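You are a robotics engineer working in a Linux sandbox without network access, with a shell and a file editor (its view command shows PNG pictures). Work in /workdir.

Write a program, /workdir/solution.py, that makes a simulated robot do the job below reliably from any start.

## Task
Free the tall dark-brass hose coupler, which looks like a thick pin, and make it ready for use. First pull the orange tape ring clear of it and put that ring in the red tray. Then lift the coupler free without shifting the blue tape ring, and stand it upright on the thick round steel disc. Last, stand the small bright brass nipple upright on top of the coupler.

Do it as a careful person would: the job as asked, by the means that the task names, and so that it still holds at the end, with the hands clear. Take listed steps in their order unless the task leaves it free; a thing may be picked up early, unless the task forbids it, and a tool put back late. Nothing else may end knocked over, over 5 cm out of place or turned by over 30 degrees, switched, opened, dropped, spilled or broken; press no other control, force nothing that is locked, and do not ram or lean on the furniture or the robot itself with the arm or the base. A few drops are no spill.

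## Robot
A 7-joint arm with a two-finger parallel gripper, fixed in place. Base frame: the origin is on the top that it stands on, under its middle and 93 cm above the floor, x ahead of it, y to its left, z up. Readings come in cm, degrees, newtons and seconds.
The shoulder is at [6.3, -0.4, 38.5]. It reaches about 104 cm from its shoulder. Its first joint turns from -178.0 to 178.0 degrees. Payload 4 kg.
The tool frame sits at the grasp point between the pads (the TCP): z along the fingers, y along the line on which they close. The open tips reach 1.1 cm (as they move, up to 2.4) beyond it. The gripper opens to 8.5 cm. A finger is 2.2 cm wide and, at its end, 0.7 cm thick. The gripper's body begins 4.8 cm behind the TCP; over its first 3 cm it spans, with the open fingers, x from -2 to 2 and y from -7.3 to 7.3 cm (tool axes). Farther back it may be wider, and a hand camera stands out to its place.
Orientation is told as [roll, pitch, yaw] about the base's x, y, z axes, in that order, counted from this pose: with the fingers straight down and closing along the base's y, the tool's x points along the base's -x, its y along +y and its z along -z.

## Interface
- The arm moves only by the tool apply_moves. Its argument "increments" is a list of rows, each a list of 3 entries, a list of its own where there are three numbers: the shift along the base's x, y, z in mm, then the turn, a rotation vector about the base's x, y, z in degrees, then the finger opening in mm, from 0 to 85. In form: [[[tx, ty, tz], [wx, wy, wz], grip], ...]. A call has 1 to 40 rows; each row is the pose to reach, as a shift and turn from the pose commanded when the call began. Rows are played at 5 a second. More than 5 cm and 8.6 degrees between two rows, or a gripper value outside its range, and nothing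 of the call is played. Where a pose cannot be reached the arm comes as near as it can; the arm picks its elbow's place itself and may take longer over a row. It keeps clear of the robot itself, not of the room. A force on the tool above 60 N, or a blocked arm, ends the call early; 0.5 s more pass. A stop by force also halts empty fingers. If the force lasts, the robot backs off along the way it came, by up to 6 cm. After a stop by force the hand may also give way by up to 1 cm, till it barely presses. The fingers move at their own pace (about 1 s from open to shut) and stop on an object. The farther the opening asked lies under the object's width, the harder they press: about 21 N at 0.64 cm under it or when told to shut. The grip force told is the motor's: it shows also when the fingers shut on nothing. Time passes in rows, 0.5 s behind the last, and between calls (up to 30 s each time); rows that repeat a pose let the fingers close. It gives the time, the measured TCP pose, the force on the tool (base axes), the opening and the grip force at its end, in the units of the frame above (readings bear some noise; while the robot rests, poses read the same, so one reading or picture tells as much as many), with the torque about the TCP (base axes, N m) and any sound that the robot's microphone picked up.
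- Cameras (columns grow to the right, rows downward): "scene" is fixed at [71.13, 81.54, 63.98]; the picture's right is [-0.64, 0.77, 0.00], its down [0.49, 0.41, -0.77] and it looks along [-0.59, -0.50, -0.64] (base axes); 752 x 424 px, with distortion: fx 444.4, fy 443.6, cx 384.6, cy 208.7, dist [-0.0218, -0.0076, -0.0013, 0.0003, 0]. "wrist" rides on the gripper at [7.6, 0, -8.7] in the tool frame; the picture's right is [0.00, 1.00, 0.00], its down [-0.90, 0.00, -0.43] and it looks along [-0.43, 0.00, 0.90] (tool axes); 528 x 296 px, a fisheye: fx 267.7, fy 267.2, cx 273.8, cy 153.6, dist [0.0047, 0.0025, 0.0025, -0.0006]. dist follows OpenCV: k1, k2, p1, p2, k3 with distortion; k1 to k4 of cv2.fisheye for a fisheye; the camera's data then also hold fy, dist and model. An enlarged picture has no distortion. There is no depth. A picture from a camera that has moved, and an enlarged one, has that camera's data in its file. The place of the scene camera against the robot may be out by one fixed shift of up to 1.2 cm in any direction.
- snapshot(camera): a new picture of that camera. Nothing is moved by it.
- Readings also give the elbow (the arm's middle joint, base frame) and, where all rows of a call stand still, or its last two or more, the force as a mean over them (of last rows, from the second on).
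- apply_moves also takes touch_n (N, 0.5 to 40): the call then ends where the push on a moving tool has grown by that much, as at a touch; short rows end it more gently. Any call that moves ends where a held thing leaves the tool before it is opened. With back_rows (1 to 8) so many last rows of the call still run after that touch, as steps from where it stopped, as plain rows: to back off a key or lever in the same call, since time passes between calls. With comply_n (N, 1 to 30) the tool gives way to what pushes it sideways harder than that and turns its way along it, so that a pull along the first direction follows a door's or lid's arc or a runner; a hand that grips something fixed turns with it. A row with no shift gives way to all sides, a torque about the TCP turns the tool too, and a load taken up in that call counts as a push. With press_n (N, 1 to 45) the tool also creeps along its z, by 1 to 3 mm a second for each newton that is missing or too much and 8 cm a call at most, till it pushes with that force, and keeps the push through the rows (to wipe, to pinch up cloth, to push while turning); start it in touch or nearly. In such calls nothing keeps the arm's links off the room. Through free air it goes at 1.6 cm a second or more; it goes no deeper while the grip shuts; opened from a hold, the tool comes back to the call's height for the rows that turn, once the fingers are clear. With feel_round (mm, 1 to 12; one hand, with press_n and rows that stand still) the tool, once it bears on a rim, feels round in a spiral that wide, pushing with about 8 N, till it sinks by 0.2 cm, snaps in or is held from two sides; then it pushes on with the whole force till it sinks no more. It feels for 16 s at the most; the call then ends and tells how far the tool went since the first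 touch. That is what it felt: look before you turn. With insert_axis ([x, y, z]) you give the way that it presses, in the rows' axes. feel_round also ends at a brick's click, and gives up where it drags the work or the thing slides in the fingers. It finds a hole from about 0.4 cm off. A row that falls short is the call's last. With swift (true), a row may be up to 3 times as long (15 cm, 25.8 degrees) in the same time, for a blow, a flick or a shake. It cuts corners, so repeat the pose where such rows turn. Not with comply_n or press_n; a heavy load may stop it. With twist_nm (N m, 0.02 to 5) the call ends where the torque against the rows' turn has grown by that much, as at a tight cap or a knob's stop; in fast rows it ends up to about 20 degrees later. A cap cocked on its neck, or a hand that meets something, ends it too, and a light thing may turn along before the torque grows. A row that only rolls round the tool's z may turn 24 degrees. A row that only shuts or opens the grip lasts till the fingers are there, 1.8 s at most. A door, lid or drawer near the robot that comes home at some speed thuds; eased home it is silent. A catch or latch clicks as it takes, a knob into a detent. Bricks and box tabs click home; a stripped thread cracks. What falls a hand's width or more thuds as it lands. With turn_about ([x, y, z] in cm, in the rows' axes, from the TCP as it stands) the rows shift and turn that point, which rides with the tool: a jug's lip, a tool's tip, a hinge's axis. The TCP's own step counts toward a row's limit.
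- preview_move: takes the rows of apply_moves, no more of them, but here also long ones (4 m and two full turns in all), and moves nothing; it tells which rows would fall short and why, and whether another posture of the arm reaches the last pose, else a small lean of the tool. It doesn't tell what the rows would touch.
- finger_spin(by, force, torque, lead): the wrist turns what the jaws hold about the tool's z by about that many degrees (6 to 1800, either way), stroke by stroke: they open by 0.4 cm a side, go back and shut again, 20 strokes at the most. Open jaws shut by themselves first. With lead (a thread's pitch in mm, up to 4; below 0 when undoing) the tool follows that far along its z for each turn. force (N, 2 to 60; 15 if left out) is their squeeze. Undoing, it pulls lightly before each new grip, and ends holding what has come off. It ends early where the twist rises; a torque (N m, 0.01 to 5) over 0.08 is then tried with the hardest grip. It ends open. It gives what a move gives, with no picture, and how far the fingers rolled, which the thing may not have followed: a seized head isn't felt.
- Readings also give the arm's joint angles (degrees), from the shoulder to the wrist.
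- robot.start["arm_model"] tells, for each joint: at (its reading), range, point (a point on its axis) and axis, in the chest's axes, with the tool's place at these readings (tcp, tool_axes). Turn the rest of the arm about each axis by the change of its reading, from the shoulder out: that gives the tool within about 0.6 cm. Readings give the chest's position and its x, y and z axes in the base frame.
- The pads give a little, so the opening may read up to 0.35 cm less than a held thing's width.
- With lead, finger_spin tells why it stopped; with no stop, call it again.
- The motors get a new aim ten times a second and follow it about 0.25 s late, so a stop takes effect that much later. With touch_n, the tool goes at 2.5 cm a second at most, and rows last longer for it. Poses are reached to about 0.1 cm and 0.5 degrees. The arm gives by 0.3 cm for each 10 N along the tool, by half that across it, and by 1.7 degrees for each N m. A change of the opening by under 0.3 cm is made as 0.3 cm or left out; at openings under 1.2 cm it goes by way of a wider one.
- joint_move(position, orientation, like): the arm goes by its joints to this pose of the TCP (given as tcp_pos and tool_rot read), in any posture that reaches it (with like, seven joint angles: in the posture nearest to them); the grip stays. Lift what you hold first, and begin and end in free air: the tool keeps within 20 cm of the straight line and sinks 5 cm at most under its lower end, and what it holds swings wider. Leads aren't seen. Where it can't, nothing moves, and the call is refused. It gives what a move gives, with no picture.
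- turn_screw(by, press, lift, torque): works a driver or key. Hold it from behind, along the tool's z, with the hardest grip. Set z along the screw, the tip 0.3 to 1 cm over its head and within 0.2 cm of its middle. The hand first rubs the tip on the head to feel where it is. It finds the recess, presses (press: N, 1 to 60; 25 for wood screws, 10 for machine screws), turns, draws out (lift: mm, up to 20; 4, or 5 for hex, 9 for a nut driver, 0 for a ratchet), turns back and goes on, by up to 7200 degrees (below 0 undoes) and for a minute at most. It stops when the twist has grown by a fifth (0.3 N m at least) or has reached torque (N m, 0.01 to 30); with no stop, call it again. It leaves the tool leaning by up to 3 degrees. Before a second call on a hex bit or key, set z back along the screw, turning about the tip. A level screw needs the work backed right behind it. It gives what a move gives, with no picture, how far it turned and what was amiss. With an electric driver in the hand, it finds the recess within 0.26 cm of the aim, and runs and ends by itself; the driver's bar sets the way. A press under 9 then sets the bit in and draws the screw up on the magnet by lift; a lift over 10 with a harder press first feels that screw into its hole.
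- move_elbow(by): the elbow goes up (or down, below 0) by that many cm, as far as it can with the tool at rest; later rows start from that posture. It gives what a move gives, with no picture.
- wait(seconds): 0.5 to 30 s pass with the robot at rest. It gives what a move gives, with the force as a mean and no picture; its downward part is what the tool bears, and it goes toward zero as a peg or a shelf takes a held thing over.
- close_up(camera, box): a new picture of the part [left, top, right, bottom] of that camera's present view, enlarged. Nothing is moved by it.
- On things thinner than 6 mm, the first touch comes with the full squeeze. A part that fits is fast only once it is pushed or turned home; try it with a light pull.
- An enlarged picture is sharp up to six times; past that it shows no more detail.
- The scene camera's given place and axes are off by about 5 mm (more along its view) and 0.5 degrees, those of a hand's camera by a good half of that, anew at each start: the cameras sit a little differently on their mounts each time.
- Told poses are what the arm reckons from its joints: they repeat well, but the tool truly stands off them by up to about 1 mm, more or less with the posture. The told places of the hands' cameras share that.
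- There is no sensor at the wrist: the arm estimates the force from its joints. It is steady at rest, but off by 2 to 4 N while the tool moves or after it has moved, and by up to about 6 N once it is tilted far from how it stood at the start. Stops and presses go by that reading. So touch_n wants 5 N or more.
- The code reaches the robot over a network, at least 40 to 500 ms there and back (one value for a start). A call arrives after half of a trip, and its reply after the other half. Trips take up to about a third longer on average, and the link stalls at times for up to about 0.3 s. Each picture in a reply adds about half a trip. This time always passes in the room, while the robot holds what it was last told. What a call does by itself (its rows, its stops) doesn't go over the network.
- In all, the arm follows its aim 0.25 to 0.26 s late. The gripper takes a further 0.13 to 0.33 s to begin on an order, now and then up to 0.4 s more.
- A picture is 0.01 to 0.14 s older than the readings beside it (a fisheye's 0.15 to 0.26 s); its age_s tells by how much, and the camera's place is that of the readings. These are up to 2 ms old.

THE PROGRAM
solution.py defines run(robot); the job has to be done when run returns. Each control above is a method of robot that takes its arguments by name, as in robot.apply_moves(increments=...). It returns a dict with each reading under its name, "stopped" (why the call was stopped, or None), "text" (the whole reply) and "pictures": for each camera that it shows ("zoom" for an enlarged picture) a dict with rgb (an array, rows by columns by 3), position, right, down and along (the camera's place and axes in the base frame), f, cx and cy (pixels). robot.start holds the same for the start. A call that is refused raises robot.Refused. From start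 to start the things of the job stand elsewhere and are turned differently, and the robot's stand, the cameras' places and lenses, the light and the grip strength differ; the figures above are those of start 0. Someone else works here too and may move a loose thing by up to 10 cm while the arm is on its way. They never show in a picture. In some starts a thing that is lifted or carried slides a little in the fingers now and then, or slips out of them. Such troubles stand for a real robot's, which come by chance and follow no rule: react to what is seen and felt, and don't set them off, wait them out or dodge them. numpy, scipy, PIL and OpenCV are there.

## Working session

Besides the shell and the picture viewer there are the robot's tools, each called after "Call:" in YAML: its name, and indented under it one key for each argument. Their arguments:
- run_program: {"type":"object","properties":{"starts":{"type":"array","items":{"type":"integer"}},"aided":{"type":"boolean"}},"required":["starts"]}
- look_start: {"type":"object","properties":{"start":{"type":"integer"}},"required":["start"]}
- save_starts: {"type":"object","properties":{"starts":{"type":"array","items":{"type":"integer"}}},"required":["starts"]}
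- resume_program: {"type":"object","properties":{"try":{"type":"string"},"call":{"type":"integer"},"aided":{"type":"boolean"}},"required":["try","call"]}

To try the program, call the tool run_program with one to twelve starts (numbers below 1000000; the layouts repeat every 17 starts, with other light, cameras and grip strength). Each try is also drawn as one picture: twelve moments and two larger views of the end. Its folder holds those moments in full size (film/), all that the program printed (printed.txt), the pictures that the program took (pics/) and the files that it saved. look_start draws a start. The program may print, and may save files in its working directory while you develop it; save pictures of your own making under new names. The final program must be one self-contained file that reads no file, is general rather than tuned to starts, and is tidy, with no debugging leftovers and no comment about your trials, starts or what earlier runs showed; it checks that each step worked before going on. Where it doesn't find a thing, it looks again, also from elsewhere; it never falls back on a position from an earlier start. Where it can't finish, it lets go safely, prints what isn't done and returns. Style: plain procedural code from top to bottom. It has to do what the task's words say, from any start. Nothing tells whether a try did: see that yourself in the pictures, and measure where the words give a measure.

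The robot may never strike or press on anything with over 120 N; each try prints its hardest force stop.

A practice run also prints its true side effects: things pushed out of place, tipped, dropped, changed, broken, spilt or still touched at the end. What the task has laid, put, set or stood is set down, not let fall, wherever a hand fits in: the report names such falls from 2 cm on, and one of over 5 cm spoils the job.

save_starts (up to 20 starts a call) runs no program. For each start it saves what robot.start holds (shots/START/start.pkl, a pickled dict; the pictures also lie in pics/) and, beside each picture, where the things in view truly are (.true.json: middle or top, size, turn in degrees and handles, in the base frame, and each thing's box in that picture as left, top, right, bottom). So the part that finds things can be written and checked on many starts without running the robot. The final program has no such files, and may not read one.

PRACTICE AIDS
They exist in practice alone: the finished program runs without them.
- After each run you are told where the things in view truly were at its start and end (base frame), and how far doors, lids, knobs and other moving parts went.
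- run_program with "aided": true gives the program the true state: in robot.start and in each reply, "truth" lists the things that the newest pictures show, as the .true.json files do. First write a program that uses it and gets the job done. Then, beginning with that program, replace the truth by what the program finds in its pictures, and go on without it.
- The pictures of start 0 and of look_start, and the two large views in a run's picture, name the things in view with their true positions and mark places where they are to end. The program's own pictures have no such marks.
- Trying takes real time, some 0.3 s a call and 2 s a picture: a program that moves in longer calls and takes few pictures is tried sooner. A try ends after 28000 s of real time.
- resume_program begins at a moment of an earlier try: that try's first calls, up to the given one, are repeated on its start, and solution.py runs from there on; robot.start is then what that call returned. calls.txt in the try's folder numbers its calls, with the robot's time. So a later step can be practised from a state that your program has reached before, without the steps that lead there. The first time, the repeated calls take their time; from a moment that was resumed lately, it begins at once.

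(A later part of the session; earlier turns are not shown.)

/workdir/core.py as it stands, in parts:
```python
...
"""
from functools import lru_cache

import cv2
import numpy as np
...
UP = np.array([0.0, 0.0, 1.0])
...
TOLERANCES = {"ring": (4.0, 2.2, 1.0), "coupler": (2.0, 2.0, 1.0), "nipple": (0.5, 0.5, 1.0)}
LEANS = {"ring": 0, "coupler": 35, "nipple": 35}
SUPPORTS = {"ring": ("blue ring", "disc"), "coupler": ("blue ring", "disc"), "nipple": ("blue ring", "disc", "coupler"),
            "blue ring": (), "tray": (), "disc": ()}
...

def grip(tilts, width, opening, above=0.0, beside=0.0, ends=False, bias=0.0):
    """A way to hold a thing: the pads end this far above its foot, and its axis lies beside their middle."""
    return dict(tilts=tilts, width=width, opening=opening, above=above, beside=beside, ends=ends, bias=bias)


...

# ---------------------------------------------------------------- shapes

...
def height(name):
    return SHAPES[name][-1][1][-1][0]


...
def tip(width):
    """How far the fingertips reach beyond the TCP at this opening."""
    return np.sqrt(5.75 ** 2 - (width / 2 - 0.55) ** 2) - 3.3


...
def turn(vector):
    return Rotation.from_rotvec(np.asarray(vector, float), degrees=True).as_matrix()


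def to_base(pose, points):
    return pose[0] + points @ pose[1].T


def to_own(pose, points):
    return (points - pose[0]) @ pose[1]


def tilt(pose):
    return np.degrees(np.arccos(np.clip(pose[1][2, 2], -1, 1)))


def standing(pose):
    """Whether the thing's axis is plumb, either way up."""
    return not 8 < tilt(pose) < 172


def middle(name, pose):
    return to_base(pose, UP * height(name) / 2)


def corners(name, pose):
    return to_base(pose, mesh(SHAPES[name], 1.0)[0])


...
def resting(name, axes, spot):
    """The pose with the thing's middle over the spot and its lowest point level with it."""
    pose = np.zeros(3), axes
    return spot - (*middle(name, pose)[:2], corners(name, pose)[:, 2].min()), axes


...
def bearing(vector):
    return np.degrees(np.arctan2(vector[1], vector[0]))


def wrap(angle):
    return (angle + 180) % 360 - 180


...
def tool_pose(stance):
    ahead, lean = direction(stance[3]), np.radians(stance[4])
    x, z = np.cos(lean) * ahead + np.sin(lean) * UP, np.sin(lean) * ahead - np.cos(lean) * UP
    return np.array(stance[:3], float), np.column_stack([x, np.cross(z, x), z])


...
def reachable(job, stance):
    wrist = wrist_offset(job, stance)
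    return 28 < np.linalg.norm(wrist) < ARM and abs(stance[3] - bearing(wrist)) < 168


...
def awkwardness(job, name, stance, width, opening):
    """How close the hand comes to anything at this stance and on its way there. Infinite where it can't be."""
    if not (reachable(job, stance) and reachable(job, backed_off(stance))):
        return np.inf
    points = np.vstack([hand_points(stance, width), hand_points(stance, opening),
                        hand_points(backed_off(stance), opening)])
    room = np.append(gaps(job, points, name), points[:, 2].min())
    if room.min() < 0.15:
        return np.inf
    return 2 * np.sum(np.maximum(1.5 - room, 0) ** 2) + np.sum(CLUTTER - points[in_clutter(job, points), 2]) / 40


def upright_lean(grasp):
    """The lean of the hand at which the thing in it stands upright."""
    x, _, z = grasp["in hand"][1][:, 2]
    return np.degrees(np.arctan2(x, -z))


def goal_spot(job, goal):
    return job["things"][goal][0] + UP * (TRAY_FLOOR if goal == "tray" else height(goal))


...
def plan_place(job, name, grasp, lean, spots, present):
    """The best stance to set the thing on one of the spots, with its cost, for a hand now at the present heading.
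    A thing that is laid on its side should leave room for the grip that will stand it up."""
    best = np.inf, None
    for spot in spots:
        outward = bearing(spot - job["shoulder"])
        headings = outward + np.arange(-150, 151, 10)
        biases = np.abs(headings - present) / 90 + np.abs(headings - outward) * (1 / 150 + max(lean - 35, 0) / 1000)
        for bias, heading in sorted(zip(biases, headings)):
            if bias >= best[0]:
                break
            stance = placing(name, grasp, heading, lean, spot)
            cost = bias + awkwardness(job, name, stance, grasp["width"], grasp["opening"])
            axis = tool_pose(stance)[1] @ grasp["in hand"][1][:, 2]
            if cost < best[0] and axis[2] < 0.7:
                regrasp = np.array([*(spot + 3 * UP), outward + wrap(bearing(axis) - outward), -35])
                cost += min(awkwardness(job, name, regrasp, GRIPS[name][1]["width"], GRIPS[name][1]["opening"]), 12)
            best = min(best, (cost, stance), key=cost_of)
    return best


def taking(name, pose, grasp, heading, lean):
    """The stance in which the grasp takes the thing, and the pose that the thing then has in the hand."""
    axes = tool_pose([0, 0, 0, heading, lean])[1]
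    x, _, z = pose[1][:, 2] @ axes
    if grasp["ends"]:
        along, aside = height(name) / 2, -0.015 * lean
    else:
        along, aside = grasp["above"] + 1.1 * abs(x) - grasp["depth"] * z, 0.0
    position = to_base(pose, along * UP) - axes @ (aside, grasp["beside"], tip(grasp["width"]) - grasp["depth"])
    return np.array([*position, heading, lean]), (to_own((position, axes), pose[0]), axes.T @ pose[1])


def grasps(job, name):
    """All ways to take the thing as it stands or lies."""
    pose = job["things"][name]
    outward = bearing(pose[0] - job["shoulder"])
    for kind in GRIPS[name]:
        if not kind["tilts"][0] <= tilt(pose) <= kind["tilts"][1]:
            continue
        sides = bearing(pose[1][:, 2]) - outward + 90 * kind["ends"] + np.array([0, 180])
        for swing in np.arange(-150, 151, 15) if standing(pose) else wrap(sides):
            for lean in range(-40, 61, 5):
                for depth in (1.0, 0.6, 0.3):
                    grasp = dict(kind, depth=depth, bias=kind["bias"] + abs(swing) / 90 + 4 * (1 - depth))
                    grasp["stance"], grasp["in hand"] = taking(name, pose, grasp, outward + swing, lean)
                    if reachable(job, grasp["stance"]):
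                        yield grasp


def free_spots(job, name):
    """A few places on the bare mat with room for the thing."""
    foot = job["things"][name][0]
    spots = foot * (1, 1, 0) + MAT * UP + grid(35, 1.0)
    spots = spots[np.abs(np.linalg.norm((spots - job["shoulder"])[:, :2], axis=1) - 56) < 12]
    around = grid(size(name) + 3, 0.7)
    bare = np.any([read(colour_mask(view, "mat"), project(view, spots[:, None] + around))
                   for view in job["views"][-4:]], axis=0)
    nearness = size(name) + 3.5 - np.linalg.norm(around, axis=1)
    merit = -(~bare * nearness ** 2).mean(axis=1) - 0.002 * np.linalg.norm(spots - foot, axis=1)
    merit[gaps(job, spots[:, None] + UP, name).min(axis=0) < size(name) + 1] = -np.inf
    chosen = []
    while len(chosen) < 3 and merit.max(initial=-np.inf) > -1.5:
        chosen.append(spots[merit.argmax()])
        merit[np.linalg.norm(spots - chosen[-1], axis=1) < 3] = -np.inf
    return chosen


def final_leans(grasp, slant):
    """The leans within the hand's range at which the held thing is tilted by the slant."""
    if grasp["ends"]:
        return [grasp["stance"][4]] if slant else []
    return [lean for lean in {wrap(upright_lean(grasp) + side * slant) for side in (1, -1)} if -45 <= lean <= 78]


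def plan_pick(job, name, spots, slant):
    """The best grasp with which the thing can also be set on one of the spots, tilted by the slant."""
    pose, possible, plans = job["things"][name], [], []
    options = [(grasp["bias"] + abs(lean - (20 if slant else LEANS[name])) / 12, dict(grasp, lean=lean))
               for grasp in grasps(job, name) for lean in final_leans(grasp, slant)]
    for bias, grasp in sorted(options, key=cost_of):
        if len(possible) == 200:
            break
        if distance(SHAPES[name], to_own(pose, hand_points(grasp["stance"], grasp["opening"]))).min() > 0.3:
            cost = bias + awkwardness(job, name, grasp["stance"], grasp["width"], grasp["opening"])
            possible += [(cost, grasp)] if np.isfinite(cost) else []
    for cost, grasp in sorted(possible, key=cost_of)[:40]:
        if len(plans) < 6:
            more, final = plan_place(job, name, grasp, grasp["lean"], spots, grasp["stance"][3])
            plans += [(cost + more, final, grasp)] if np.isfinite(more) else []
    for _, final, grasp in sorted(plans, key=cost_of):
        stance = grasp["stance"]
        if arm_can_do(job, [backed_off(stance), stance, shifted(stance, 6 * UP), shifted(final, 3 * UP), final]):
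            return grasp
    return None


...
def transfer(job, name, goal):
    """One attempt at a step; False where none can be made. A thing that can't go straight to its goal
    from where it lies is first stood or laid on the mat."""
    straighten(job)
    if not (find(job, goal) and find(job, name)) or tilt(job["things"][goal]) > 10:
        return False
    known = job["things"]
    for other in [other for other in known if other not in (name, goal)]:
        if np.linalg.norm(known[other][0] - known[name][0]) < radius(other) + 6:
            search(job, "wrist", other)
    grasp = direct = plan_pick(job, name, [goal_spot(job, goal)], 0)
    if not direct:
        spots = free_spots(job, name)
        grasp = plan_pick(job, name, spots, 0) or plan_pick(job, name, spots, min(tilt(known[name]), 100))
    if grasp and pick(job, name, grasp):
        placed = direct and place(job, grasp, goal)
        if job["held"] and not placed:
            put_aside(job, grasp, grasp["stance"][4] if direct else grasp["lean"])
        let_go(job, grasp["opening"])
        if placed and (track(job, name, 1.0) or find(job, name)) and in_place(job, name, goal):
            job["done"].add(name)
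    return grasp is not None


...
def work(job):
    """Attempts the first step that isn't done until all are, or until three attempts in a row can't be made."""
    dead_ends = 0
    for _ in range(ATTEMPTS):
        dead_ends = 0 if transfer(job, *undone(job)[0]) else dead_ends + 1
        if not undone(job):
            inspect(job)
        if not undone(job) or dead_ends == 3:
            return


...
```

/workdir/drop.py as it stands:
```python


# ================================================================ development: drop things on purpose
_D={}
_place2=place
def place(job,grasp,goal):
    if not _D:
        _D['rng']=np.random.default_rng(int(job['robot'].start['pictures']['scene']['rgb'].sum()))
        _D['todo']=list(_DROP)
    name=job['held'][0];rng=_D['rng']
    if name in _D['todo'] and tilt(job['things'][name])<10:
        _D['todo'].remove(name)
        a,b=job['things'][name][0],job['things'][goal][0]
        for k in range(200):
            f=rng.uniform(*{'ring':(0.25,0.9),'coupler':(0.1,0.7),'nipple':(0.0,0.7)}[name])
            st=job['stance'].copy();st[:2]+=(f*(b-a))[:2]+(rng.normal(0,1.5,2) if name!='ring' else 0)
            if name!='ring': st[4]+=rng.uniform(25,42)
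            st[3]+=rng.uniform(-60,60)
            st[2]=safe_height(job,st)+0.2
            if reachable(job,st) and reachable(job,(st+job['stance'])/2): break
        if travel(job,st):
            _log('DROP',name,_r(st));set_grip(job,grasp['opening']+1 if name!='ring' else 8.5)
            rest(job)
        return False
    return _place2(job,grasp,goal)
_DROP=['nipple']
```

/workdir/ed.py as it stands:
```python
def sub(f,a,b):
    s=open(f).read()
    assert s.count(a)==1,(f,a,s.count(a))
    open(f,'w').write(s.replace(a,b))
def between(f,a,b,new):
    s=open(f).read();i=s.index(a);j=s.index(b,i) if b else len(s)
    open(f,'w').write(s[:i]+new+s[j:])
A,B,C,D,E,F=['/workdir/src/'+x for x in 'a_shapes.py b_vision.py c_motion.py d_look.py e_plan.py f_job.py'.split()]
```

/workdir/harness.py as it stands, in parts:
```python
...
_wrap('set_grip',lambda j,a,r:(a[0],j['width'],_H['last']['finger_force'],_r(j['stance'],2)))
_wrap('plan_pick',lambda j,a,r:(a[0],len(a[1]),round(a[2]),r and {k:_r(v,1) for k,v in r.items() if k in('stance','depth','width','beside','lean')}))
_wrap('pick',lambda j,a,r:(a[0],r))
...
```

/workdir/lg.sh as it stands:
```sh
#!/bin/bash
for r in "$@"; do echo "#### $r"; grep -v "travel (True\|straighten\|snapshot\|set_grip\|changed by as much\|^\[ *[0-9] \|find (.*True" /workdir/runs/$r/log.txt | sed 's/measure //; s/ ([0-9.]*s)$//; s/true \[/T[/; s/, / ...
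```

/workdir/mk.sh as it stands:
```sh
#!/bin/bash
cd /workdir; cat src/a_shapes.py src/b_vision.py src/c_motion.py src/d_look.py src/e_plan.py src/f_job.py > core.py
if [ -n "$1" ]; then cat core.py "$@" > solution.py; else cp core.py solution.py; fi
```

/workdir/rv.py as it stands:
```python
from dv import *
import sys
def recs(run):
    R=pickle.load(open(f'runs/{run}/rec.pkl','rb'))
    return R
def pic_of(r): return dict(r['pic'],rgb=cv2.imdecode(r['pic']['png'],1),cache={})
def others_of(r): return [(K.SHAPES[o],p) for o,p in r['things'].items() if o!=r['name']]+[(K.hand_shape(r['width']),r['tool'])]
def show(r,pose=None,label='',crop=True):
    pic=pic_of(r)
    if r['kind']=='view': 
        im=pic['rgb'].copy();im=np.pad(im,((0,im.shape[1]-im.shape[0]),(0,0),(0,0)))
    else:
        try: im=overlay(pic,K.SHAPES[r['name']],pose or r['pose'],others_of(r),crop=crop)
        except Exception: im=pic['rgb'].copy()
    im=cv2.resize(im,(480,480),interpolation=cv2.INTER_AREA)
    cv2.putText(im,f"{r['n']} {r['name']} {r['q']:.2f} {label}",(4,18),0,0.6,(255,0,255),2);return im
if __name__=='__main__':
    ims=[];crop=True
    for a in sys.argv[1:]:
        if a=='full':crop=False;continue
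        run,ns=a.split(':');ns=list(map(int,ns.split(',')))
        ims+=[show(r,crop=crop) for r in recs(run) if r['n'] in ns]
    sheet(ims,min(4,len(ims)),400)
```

```bash
cd /workdir; for s in 10 13 14 16; do echo "## $s"; W=175 ./lg.sh 011_start$s | sed -n '/DROP/,$p' | grep -v " NO \|wrist coupler\|wrist disc\|wrist blue" | head -20; done
```

```text
## 10
[ 93  137.0] DROP nipple [42.6,70.02,9.8,51.29,66.19]
[ 98  145.6] transfer (('nipple','coupler'),True,'done',['coupler','ring'],'==')
[112  155.1] wrist nipple q=0.72 OK  [43.48,68.41,1.19] tilt 105 err [-0.12,0.01,0.01] T[43.2,67.0,0.8] tilt 105
[112  155.1] plan_pick ('nipple',1,0,None)
[112  155.1] plan_pick ('nipple',3,0,None)
[112  155.1] plan_pick ('nipple',3,100,None)
[112  155.1] transfer (('nipple','coupler'),False,'done',['coupler','ring'],'==')
[122  178.2] wrist nipple q=0.72 OK  [43.49,68.43,1.22] tilt 105 err [-0.11,0.04,0.03] T[43.2,67.0,0.8] tilt 105
[122  178.2] plan_pick ('nipple',1,0,None)
[122  178.2] plan_pick ('nipple',3,0,None)
[122  178.2] plan_pick ('nipple',3,100,None)
[122  178.2] transfer (('nipple','coupler'),False,'done',['coupler','ring'],'==')
[132  188.1] wrist nipple q=0.71 OK  [43.48,68.42,1.2] tilt 105 err [-0.11,0.03,0.01] T[43.2,67.0,0.8] tilt 105
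[137  188.1] wrist nipple q=0.73 OK  [43.48,68.43,1.18] tilt 105 err [-0.11,0.04,0.0] T[43.2,67.0,0.8] tilt 105
[137  188.1] plan_pick ('nipple',1,0,None)
[137  188.1] plan_pick ('nipple',3,0,None)
[137  188.1] plan_pick ('nipple',3,100,None)
[137  188.1] transfer (('nipple','coupler'),False,'done',['coupler','ring'],'==')
## 13
[135  190.4] DROP nipple [35.64,71.55,12.81,16.22,79.2]
[136  192.5]    STOP None [35.63,71.57,12.88] 4.43 [-0.4,-0.1,-0.5] ['heard: thud']
[140  199.5] transfer (('nipple','coupler'),True,'done',['coupler','ring'],'==')
[155  225.1] wrist nipple q=0.75 OK  [41.46,75.43,1.23] tilt 104 err [0.08,0.04,0.06] T[42.8,75.7,0.8] tilt 105
[155  225.1] plan_pick ('nipple',1,0,None)
[155  225.1] plan_pick ('nipple',3,0,None)
[156  225.1] plan_pick ('nipple',3,100,{'width': 3.0,'beside': 0.0,'depth': 0.3,'stance': [43.1,74.9,2.8,102.1,40.0],'lean': 40.0})
[161  251.1] wrist nipple q=0.79 OK  [41.37,75.38,1.23] tilt 105 err [-0.01,-0.01,0.05] T[42.8,75.7,0.8] tilt 105
[163  256.5]    STOP stopped in row 1: the held thing left the tool; the commanded pose is now the measured one [43.1,74.85,3.08] 1.76 [-0.7,-1.7,3.2] []
[166  262.6] pick ('nipple',False)
[166  262.6] transfer (('nipple','coupler'),True,'done',['coupler','ring'],'==')
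[176  272.7] wrist nipple q=0.78 OK  [41.95,76.11,1.2] tilt 105 err [0.06,0.04,0.0] T[43.2,76.7,0.8] tilt 106
[176  272.7] plan_pick ('nipple',1,0,None)
[176  272.7] plan_pick ('nipple',3,0,None)
[176  272.7] plan_pick ('nipple',3,100,None)
[176  272.7] transfer (('nipple','coupler'),False,'done',['coupler','ring'],'==')
[186  283.3] wrist nipple q=0.77 OK  [41.96,76.13,1.21] tilt 105 err [0.06,0.06,0.02] T[43.2,76.7,0.8] tilt 106
[186  283.3] plan_pick ('nipple',1,0,None)
[186  283.3] plan_pick ('nipple',3,0,None)
[186  283.3] plan_pick ('nipple',3,100,None)
## 14
[ 94  169.6] DROP nipple [74.56,25.57,13.59,-25.67,71.55]
[ 95  171.8]    STOP None [74.52,25.57,13.61] 4.45 [-2.8,1.3,-1.0] ['heard: thud']
[ 99  179.4] transfer (('nipple','coupler'),True,'done',['coupler','ring'],'==')
[116  203.2] wrist nipple q=0.76 OK  [73.69,30.07,1.17] tilt 104 err [-0.11,0.01,-0.0] T[72.9,31.2,0.8] tilt 105
[121  203.2] plan_pick ('nipple',1,0,None)
[121  203.2] plan_pick ('nipple',3,0,None)
[122  203.2] plan_pick ('nipple',3,100,{'width': 3.0,'beside': 0.0,'depth': 0.3,'stance': [72.6,31.1,2.9,38.2,10.0],'lean': 10.0})
[127  234.0] wrist nipple q=0.80 OK  [73.8,30.03,1.2] tilt 104 err [0.0,-0.02,0.02] T[72.9,31.2,0.8] tilt 105
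[129  240.6] pick ('nipple',True)
[131  258.1] lower (True,'dz',0.0)
[131  258.1] put_aside 
[134  264.8] transfer (('nipple','coupler'),True,'done',['coupler','ring'],'==')
[144  276.3] wrist nipple q=0.84 OK  [52.48,32.84,1.41] tilt 105 err [-0.15,-0.07,-0.09] T[51.8,34.1,1.1] tilt 106
[147  276.3] plan_pick ('nipple',1,0,None)
[147  276.3] plan_pick ('nipple',3,0,None)
[148  276.3] plan_pick ('nipple',3,100,{'width': 1.4,'beside': 0.0,'depth': 0.3,'stance': [51.3,34.5,3.0,124.6,0.0],'lean': 5.3})
[153  293.6] wrist nipple q=0.75 OK  [52.6,32.87,1.55] tilt 106 err [-0.01,-0.04,0.04] T[51.8,34.1,1.1] tilt 106
[155  300.5] pick ('nipple',True)
[157  308.9] lower (True,'dz',0.01)
[157  308.9] put_aside 
## 16
[ 93  155.2] DROP nipple [28.26,53.54,7.59,16.18,70.3]
[ 98  164.9] transfer (('nipple','coupler'),True,'done',['coupler','ring'],'==')
[115  196.6] wrist nipple q=0.75 OK  [27.81,53.22,1.18] tilt 105 err [0.17,-0.02,-0.0] T[26.4,52.5,0.8] tilt 105
[115  196.6] plan_pick ('nipple',1,0,None)
[115  196.6] plan_pick ('nipple',3,0,None)
[116  196.6] plan_pick ('nipple',3,100,{'width': 1.4,'beside': 0.0,'depth': 0.3,'stance': [25.9,52.1,2.8,31.0,5.0],'lean': 0.2})
[121  228.7] wrist nipple q=0.77 OK  [27.75,53.18,1.18] tilt 105 err [0.11,-0.06,-0.0] T[26.4,52.5,0.8] tilt 105
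[123  235.9] pick ('nipple',True)
[125  250.7] lower (True,'dz',-0.01)
[125  250.7] put_aside 
[128  256.9] transfer (('nipple','coupler'),True,'done',['coupler','ring'],'==')
[138  268.7] wrist nipple q=0.75 OK  [10.99,64.13,1.39] tilt 105 err [0.14,-0.05,-0.1] T[9.7,63.3,1.1] tilt 105
[138  268.7] plan_pick ('nipple',1,0,None)
[138  268.7] plan_pick ('nipple',3,0,None)
[139  268.7] plan_pick ('nipple',3,100,{'width': 1.4,'beside': 0.0,'depth': 0.3,'stance': [9.2,62.8,3.0,37.2,5.0],'lean': -0.2})
[144  282.9] wrist nipple q=0.77 OK  [10.96,64.07,1.39] tilt 105 err [0.11,-0.1,-0.1] T[9.7,63.3,1.1] tilt 105
[146  289.6] pick ('nipple',True)
[148  297.1] lower (True,'dz',-0.07)
[148  297.1] put_aside 
[151  303.5] transfer (('nipple','coupler'),True,'done',['coupler','ring'],'==')
```

```bash
cd /workdir && python3 - <<'EOF'
from ed import *
between(A,'def grip(','# ---------------------------------------------------------------- shapes','''def grip(tilts, width, opening, above=0.0, at=None, beside=0.0, ends=False, bias=0.0):
    """A way to hold a thing whose tilt is in that range. The pads end this far above its foot, or else press
    on it at that height. Its axis lies beside their middle, or it is held by its ends."""
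    return dict(tilts=tilts, width=width, opening=opening, above=above, at=at, beside=beside, ends=ends, bias=bias)


GRIPS = {
    "ring": [grip((0, 120), 6.4, 8.5, above=0.45),
             grip((0, 120), 0.9, 2.6, above=0.45, beside=2.72, bias=4),
             grip((0, 120), 0.9, 2.6, above=0.45, beside=-2.72, bias=4)],
    "coupler": [grip((0, 50), 2.4, 4.6, above=5.2),
                grip((50, 130), 3.0, 5.2, at=3.5),
                grip((75, 115), 7.0, 8.5, at=3.5, ends=True, bias=2)],
    "nipple": [grip((0, 50), 1.4, 3.4, above=1.08),
               grip((50, 130), 2.2, 4.0, at=0.6),
               grip((130, 180), 2.1, 4.0, above=0.5),
               grip((75, 115), 3.0, 4.6, at=1.5, ends=True, bias=4)],
}


''')
sub(A,'''LEANS = {"ring": 0, "coupler": 35, "nipple": 35}
''','''LEANS = {"ring": 0, "coupler": 35, "nipple": 35}            # best lean for setting a thing down
STEEPEST = {"ring": 68, "coupler": 70, "nipple": 96}        # and the greatest
''')
between(E,'def taking','def free_spots','''def taking(name, pose, grasp, heading, lean):
    """The stance in which the grasp takes the thing, and the pose that the thing then has in the hand."""
    axes = tool_pose([0, 0, 0, heading, lean])[1]
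    x, _, z = pose[1][:, 2] @ axes
    along = grasp["at"] or grasp["above"] + 1.1 * abs(x) - grasp["depth"] * z
    on_pads = grasp["aside"], grasp["beside"], tip(grasp["width"]) - grasp["depth"]
    position = to_base(pose, along * UP) - axes @ on_pads
    return np.array([*position, heading, lean]), (to_own((position, axes), pose[0]), axes.T @ pose[1])


def grasps(job, name):
    """All ways to take the thing as it stands or lies, with the pads clear of what it rests on."""
    pose = job["things"][name]
    outward, floor = bearing(pose[0] - job["shoulder"]), corners(name, pose)[:, 2].min()
    for kind in GRIPS[name]:
        if not kind["tilts"][0] <= tilt(pose) <= kind["tilts"][1]:
            continue
        sides = bearing(pose[1][:, 2]) - outward + 90 * kind["ends"] + np.array([0, 180])
        swings = np.arange(-150, 151, 15) if standing(pose) else wrap(sides)
        depths, asides = (1.0, 0.6, 0.3), (0,)
        if kind["at"]:
            depths, asides = (1.0, 0.7, 0.55, 0.42, 0.33), (0, -0.4, 0.4, -0.68, 0.68)
        for swing, lean, depth, aside in product(swings, range(-40, 61, 2 if kind["at"] else 5), depths, asides):
            bias = kind["bias"] + abs(swing) / 90 + 2 * (2 - depth - min(depth, 1.1 - abs(aside)))
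            grasp = dict(kind, depth=depth, aside=aside, bias=bias)
            grasp["stance"], grasp["in hand"] = taking(name, pose, grasp, outward + swing, lean)
            drop = tip(kind["width"]) * np.cos(np.radians(lean)) + 1.1 * abs(np.sin(np.radians(lean)))
            if grasp["stance"][2] - drop > floor + 0.11 and reachable(job, grasp["stance"]):
                yield grasp


''')
sub(A,'''from functools import lru_cache
''','''from functools import lru_cache
from itertools import product
''')
between(E,'def final_leans','def plan_pick','''def final_leans(name, grasp, slant):
    """The leans within the hand's range at which the held thing is tilted by the slant."""
    if grasp["ends"]:
        return [grasp["stance"][4]] if slant else []
    leans = {wrap(upright_lean(grasp) + side * slant) for side in (1, -1)}
    return [lean for lean in leans if -45 <= lean <= STEEPEST[name]]


''')
sub(E,'final_leans(grasp, slant)]','final_leans(name, grasp, slant)]')
sub(E,'''                regrasp = np.array([*(spot + 3 * UP), outward + wrap(bearing(axis) - outward), -35])
                cost += min(awkwardness(job, name, regrasp, GRIPS[name][1]["width"], GRIPS[name][1]["opening"]), 12)
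''','''                swing = wrap(bearing(axis) - outward)
                regrasp = np.array([*(spot + 3.5 * UP), outward + swing, STEEPEST[name] - 105])
                cost += abs(swing) / 45 + min(awkwardness(job, name, regrasp, 3.0, 5.0), 12)
''')
sub(E,'''    if room.min() < 0.15:''','''    if room.min() < 0.1:''')
sub(F,'''    """One attempt at a step; False where none can be made. A thing that can't go straight to its goal
    from where it lies is first stood or laid on the mat."""''','''    """One attempt at a step. False where there is no direct way to the goal: the thing is then, if it can be
    taken at all, stood or laid on the mat for the next attempt."""''')
sub(F,'''    return grasp is not None
''','''    return direct is not None
''')
sub(F,'''until three attempts in a row can't be made.''','''until several in a row find no direct way.''')
sub(F,'dead_ends == 3','dead_ends == 5')
sub('/workdir/harness.py',"'depth','width','beside','lean'","'depth','aside','width','lean'")
EOF
./mk.sh harness.py drop.py; cat > pl.py <<'EOF'
from rv import *
import time
from multiprocessing import Pool
K.arm_can_do=lambda j,s:True
def state(run,n):
    R=recs(run);V=[r for r in R if r['kind']=='view' and r['camera']=='wrist' and r['n']<=n]
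    r=[r for r in R if r['n']<=n][-1]
    return dict(things=dict(r['things']),tool=r['tool'],width=r['width'],shoulder=V[0]['shoulder'],views=[pic_of(v) for v in V],stance=np.array([0,0,0,70,0.]),held=None)
def desc(g): return 'None' if g is None else f"w{g['width']} d{g['depth']} a{g['aside']} h{g['stance'][3]:.0f} L{g['stance'][4]:.0f}->{g['lean']:.0f}"
def plan(job,name,goal):
    t0=time.time();g=K.plan_pick(job,name,[K.goal_spot(job,goal)],0);k='direct'
    if not g:
        sp=K.free_spots(job,name);g=K.plan_pick(job,name,sp,0);k='stand '
        if not g:
            g=K.plan_pick(job,name,sp,min(K.tilt(job['things'][name]),100));k='lay   '
            if g:
                st=K.plan_place(job,name,g,g['lean'],sp,g['stance'][3])[1];T=K.tool_pose(st)
                job['things'][name]=K.resting(name,K.turn(K.UP*K.bearing(T[1]@g['in hand'][1][:,2]))@K.turn([0,105 if name=='nipple' else 90,0]),K.to_base(T,K.middle(name,g['in hand']))*(1,1,0)+.3*K.UP)
                return f"{k} {desc(g)} to {st[:2].round()} then {desc(K.plan_pick(job,name,[K.goal_spot(job,goal)],0))} {time.time()-t0:.0f}s"
    return f"{k} {desc(g)} {time.time()-t0:.0f}s"
def one(a):
    xy,yaw,sl=a;job=dict(J,things=dict(J['things']))
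    job['things']['nipple']=K.resting('nipple',K.turn(K.UP*yaw)@K.turn([0,sl,0]),np.array([*xy,0.0]))
    return f"{xy} r{np.linalg.norm(xy-J['shoulder'][:2]):.0f} yaw{yaw} t{sl}: "+plan(job,'nipple','coupler')
if __name__=='__main__':
    J=state('011_start10',132)
    A=[(xy,yaw,105) for xy in ((38,60),(43,67),(43,77),(49,76)) for yaw in (0,60,105,150,200,240,285,330)]+[((43,77),0,180),((49,76),0,180),((43,77),30,90)]
    print('\n'.join(Pool(2).map(one,A)))
EOF
OMP_NUM_THREADS=1 python3 pl.py
```

```text
(38, 60) r68 yaw0 t105: lay    w2.2 d0.33 a-0.68 h0 L14->19 to [15. 65.] then w2.2 d0.42 a-0.68 h32 L-10->95 7s
(38, 60) r68 yaw60 t105: lay    w2.2 d0.33 a-0.68 h60 L14->19 to [14. 65.] then None 6s
(38, 60) r68 yaw105 t105: lay    w2.2 d0.33 a-0.68 h105 L14->19 to [14. 66.] then None 6s
(38, 60) r68 yaw150 t105: lay    w2.2 d0.33 a-0.68 h150 L14->19 to [16. 65.] then w2.2 d0.55 a-0.4 h132 L-10->95 15s
(38, 60) r68 yaw200 t105: lay    w2.2 d0.33 a-0.68 h20 L16->11 to [ 8. 66.] then w2.2 d0.42 a-0.68 h149 L-10->95 16s
(38, 60) r68 yaw240 t105: direct w2.2 d0.33 a-0.68 h60 L60->-45 1s
(38, 60) r68 yaw285 t105: lay    w2.2 d0.33 a-0.68 h105 L24->19 to [13. 66.] then None 19s
(38, 60) r68 yaw330 t105: lay    w2.2 d0.33 a-0.68 h-30 L14->19 to [14. 65.] then w2.2 d0.42 a-0.68 h23 L-10->95 16s
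(43, 67) r77 yaw0 t105: lay    w3.0 d0.33 a-0.68 h90 L20->20 to [16. 65.] then w2.2 d0.42 a-0.68 h32 L-10->95 6s
(43, 67) r77 yaw60 t105: lay    w2.2 d0.33 a-0.68 h60 L14->19 to [14. 65.] then None 6s
(43, 67) r77 yaw105 t105: lay    w2.2 d0.33 a-0.68 h105 L18->23 to [17. 65.] then w2.2 d0.42 a-0.68 h141 L-10->95 7s
(43, 67) r77 yaw150 t105: lay    w3.0 d0.33 a-0.68 h60 L18->18 to [ 9. 66.] then w2.2 d0.42 a-0.68 h147 L-10->95 6s
(43, 67) r77 yaw200 t105: lay    w2.2 d0.33 a-0.68 h20 L24->19 to [11. 66.] then None 16s
(43, 67) r77 yaw240 t105: direct w2.2 d0.33 a-0.68 h60 L60->-45 1s
(43, 67) r77 yaw285 t105: lay    w2.2 d0.33 a-0.68 h105 L24->19 to [16. 65.] then None 17s
(43, 67) r77 yaw330 t105: lay    w3.0 d0.33 a-0.68 h60 L18->18 to [15. 66.] then w2.2 d0.42 a-0.68 h23 L-10->95 7s
(43, 77) r86 yaw0 t105: lay    w3.0 d0.33 a-0.68 h90 L36->36 to [16. 64.] then w2.2 d0.42 a-0.68 h32 L-10->95 6s
(43, 77) r86 yaw60 t105: lay    w2.2 d0.33 a-0.68 h60 L30->35 to [13. 65.] then None 5s
(43, 77) r86 yaw105 t105: lay    w2.2 d0.33 a-0.68 h105 L48->53 to [12. 66.] then w2.2 d0.42 a-0.68 h156 L-12->93 6s
(43, 77) r86 yaw150 t105: lay    w3.0 d0.33 a-0.68 h60 L30->30 to [15. 65.] then w2.2 d0.55 a-0.4 h132 L-10->95 5s
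(43, 77) r86 yaw200 t105: lay    None 2s
(43, 77) r86 yaw240 t105: lay    w2.2 d0.33 a-0.68 h60 L32->27 to [13. 66.] then None 8s
(43, 77) r86 yaw285 t105: direct w2.2 d0.33 a-0.68 h105 L60->-45 1s
(43, 77) r86 yaw330 t105: lay    w3.0 d0.33 a-0.68 h60 L30->30 to [15. 65.] then w2.2 d0.42 a-0.68 h23 L-10->95 6s
(49, 76) r88 yaw0 t105: lay    w3.0 d0.33 a-0.68 h90 L44->44 to [16. 64.] then None 6s
(49, 76) r88 yaw60 t105: lay    w2.2 d0.33 a-0.68 h60 L32->37 to [25. 60.] then w2.2 d0.42 a-0.68 h42 L-10->95 6s
(49, 76) r88 yaw105 t105: lay    None 2s
(49, 76) r88 yaw150 t105: lay    w3.0 d0.33 a-0.68 h60 L34->34 to [20. 65.] then w2.2 d0.42 a-0.68 h148 L-12->93 6s
(49, 76) r88 yaw200 t105: lay    None 2s
(49, 76) r88 yaw240 t105: direct w2.2 d0.33 a-0.68 h60 L60->-45 1s
(49, 76) r88 yaw285 t105: lay    None 2s
(49, 76) r88 yaw330 t105: lay    w3.0 d0.33 a-0.68 h60 L34->34 to [18. 65.] then w2.2 d0.55 a-0.4 h20 L-10->95 6s
(43, 77) r86 yaw0 t180: lay    w2.1 d0.6 a0 h-85 L-40->40 to [15. 64.] then w2.2 d0.55 a-0.4 h31 L-10->95 6s
(49, 76) r88 yaw0 t180: lay    w2.1 d0.6 a0 h46 L60->-20 to [17. 64.] then w2.2 d0.55 a-0.68 h132 L-10->95 7s
(43, 77) r86 yaw30 t90: lay    None 2s
```

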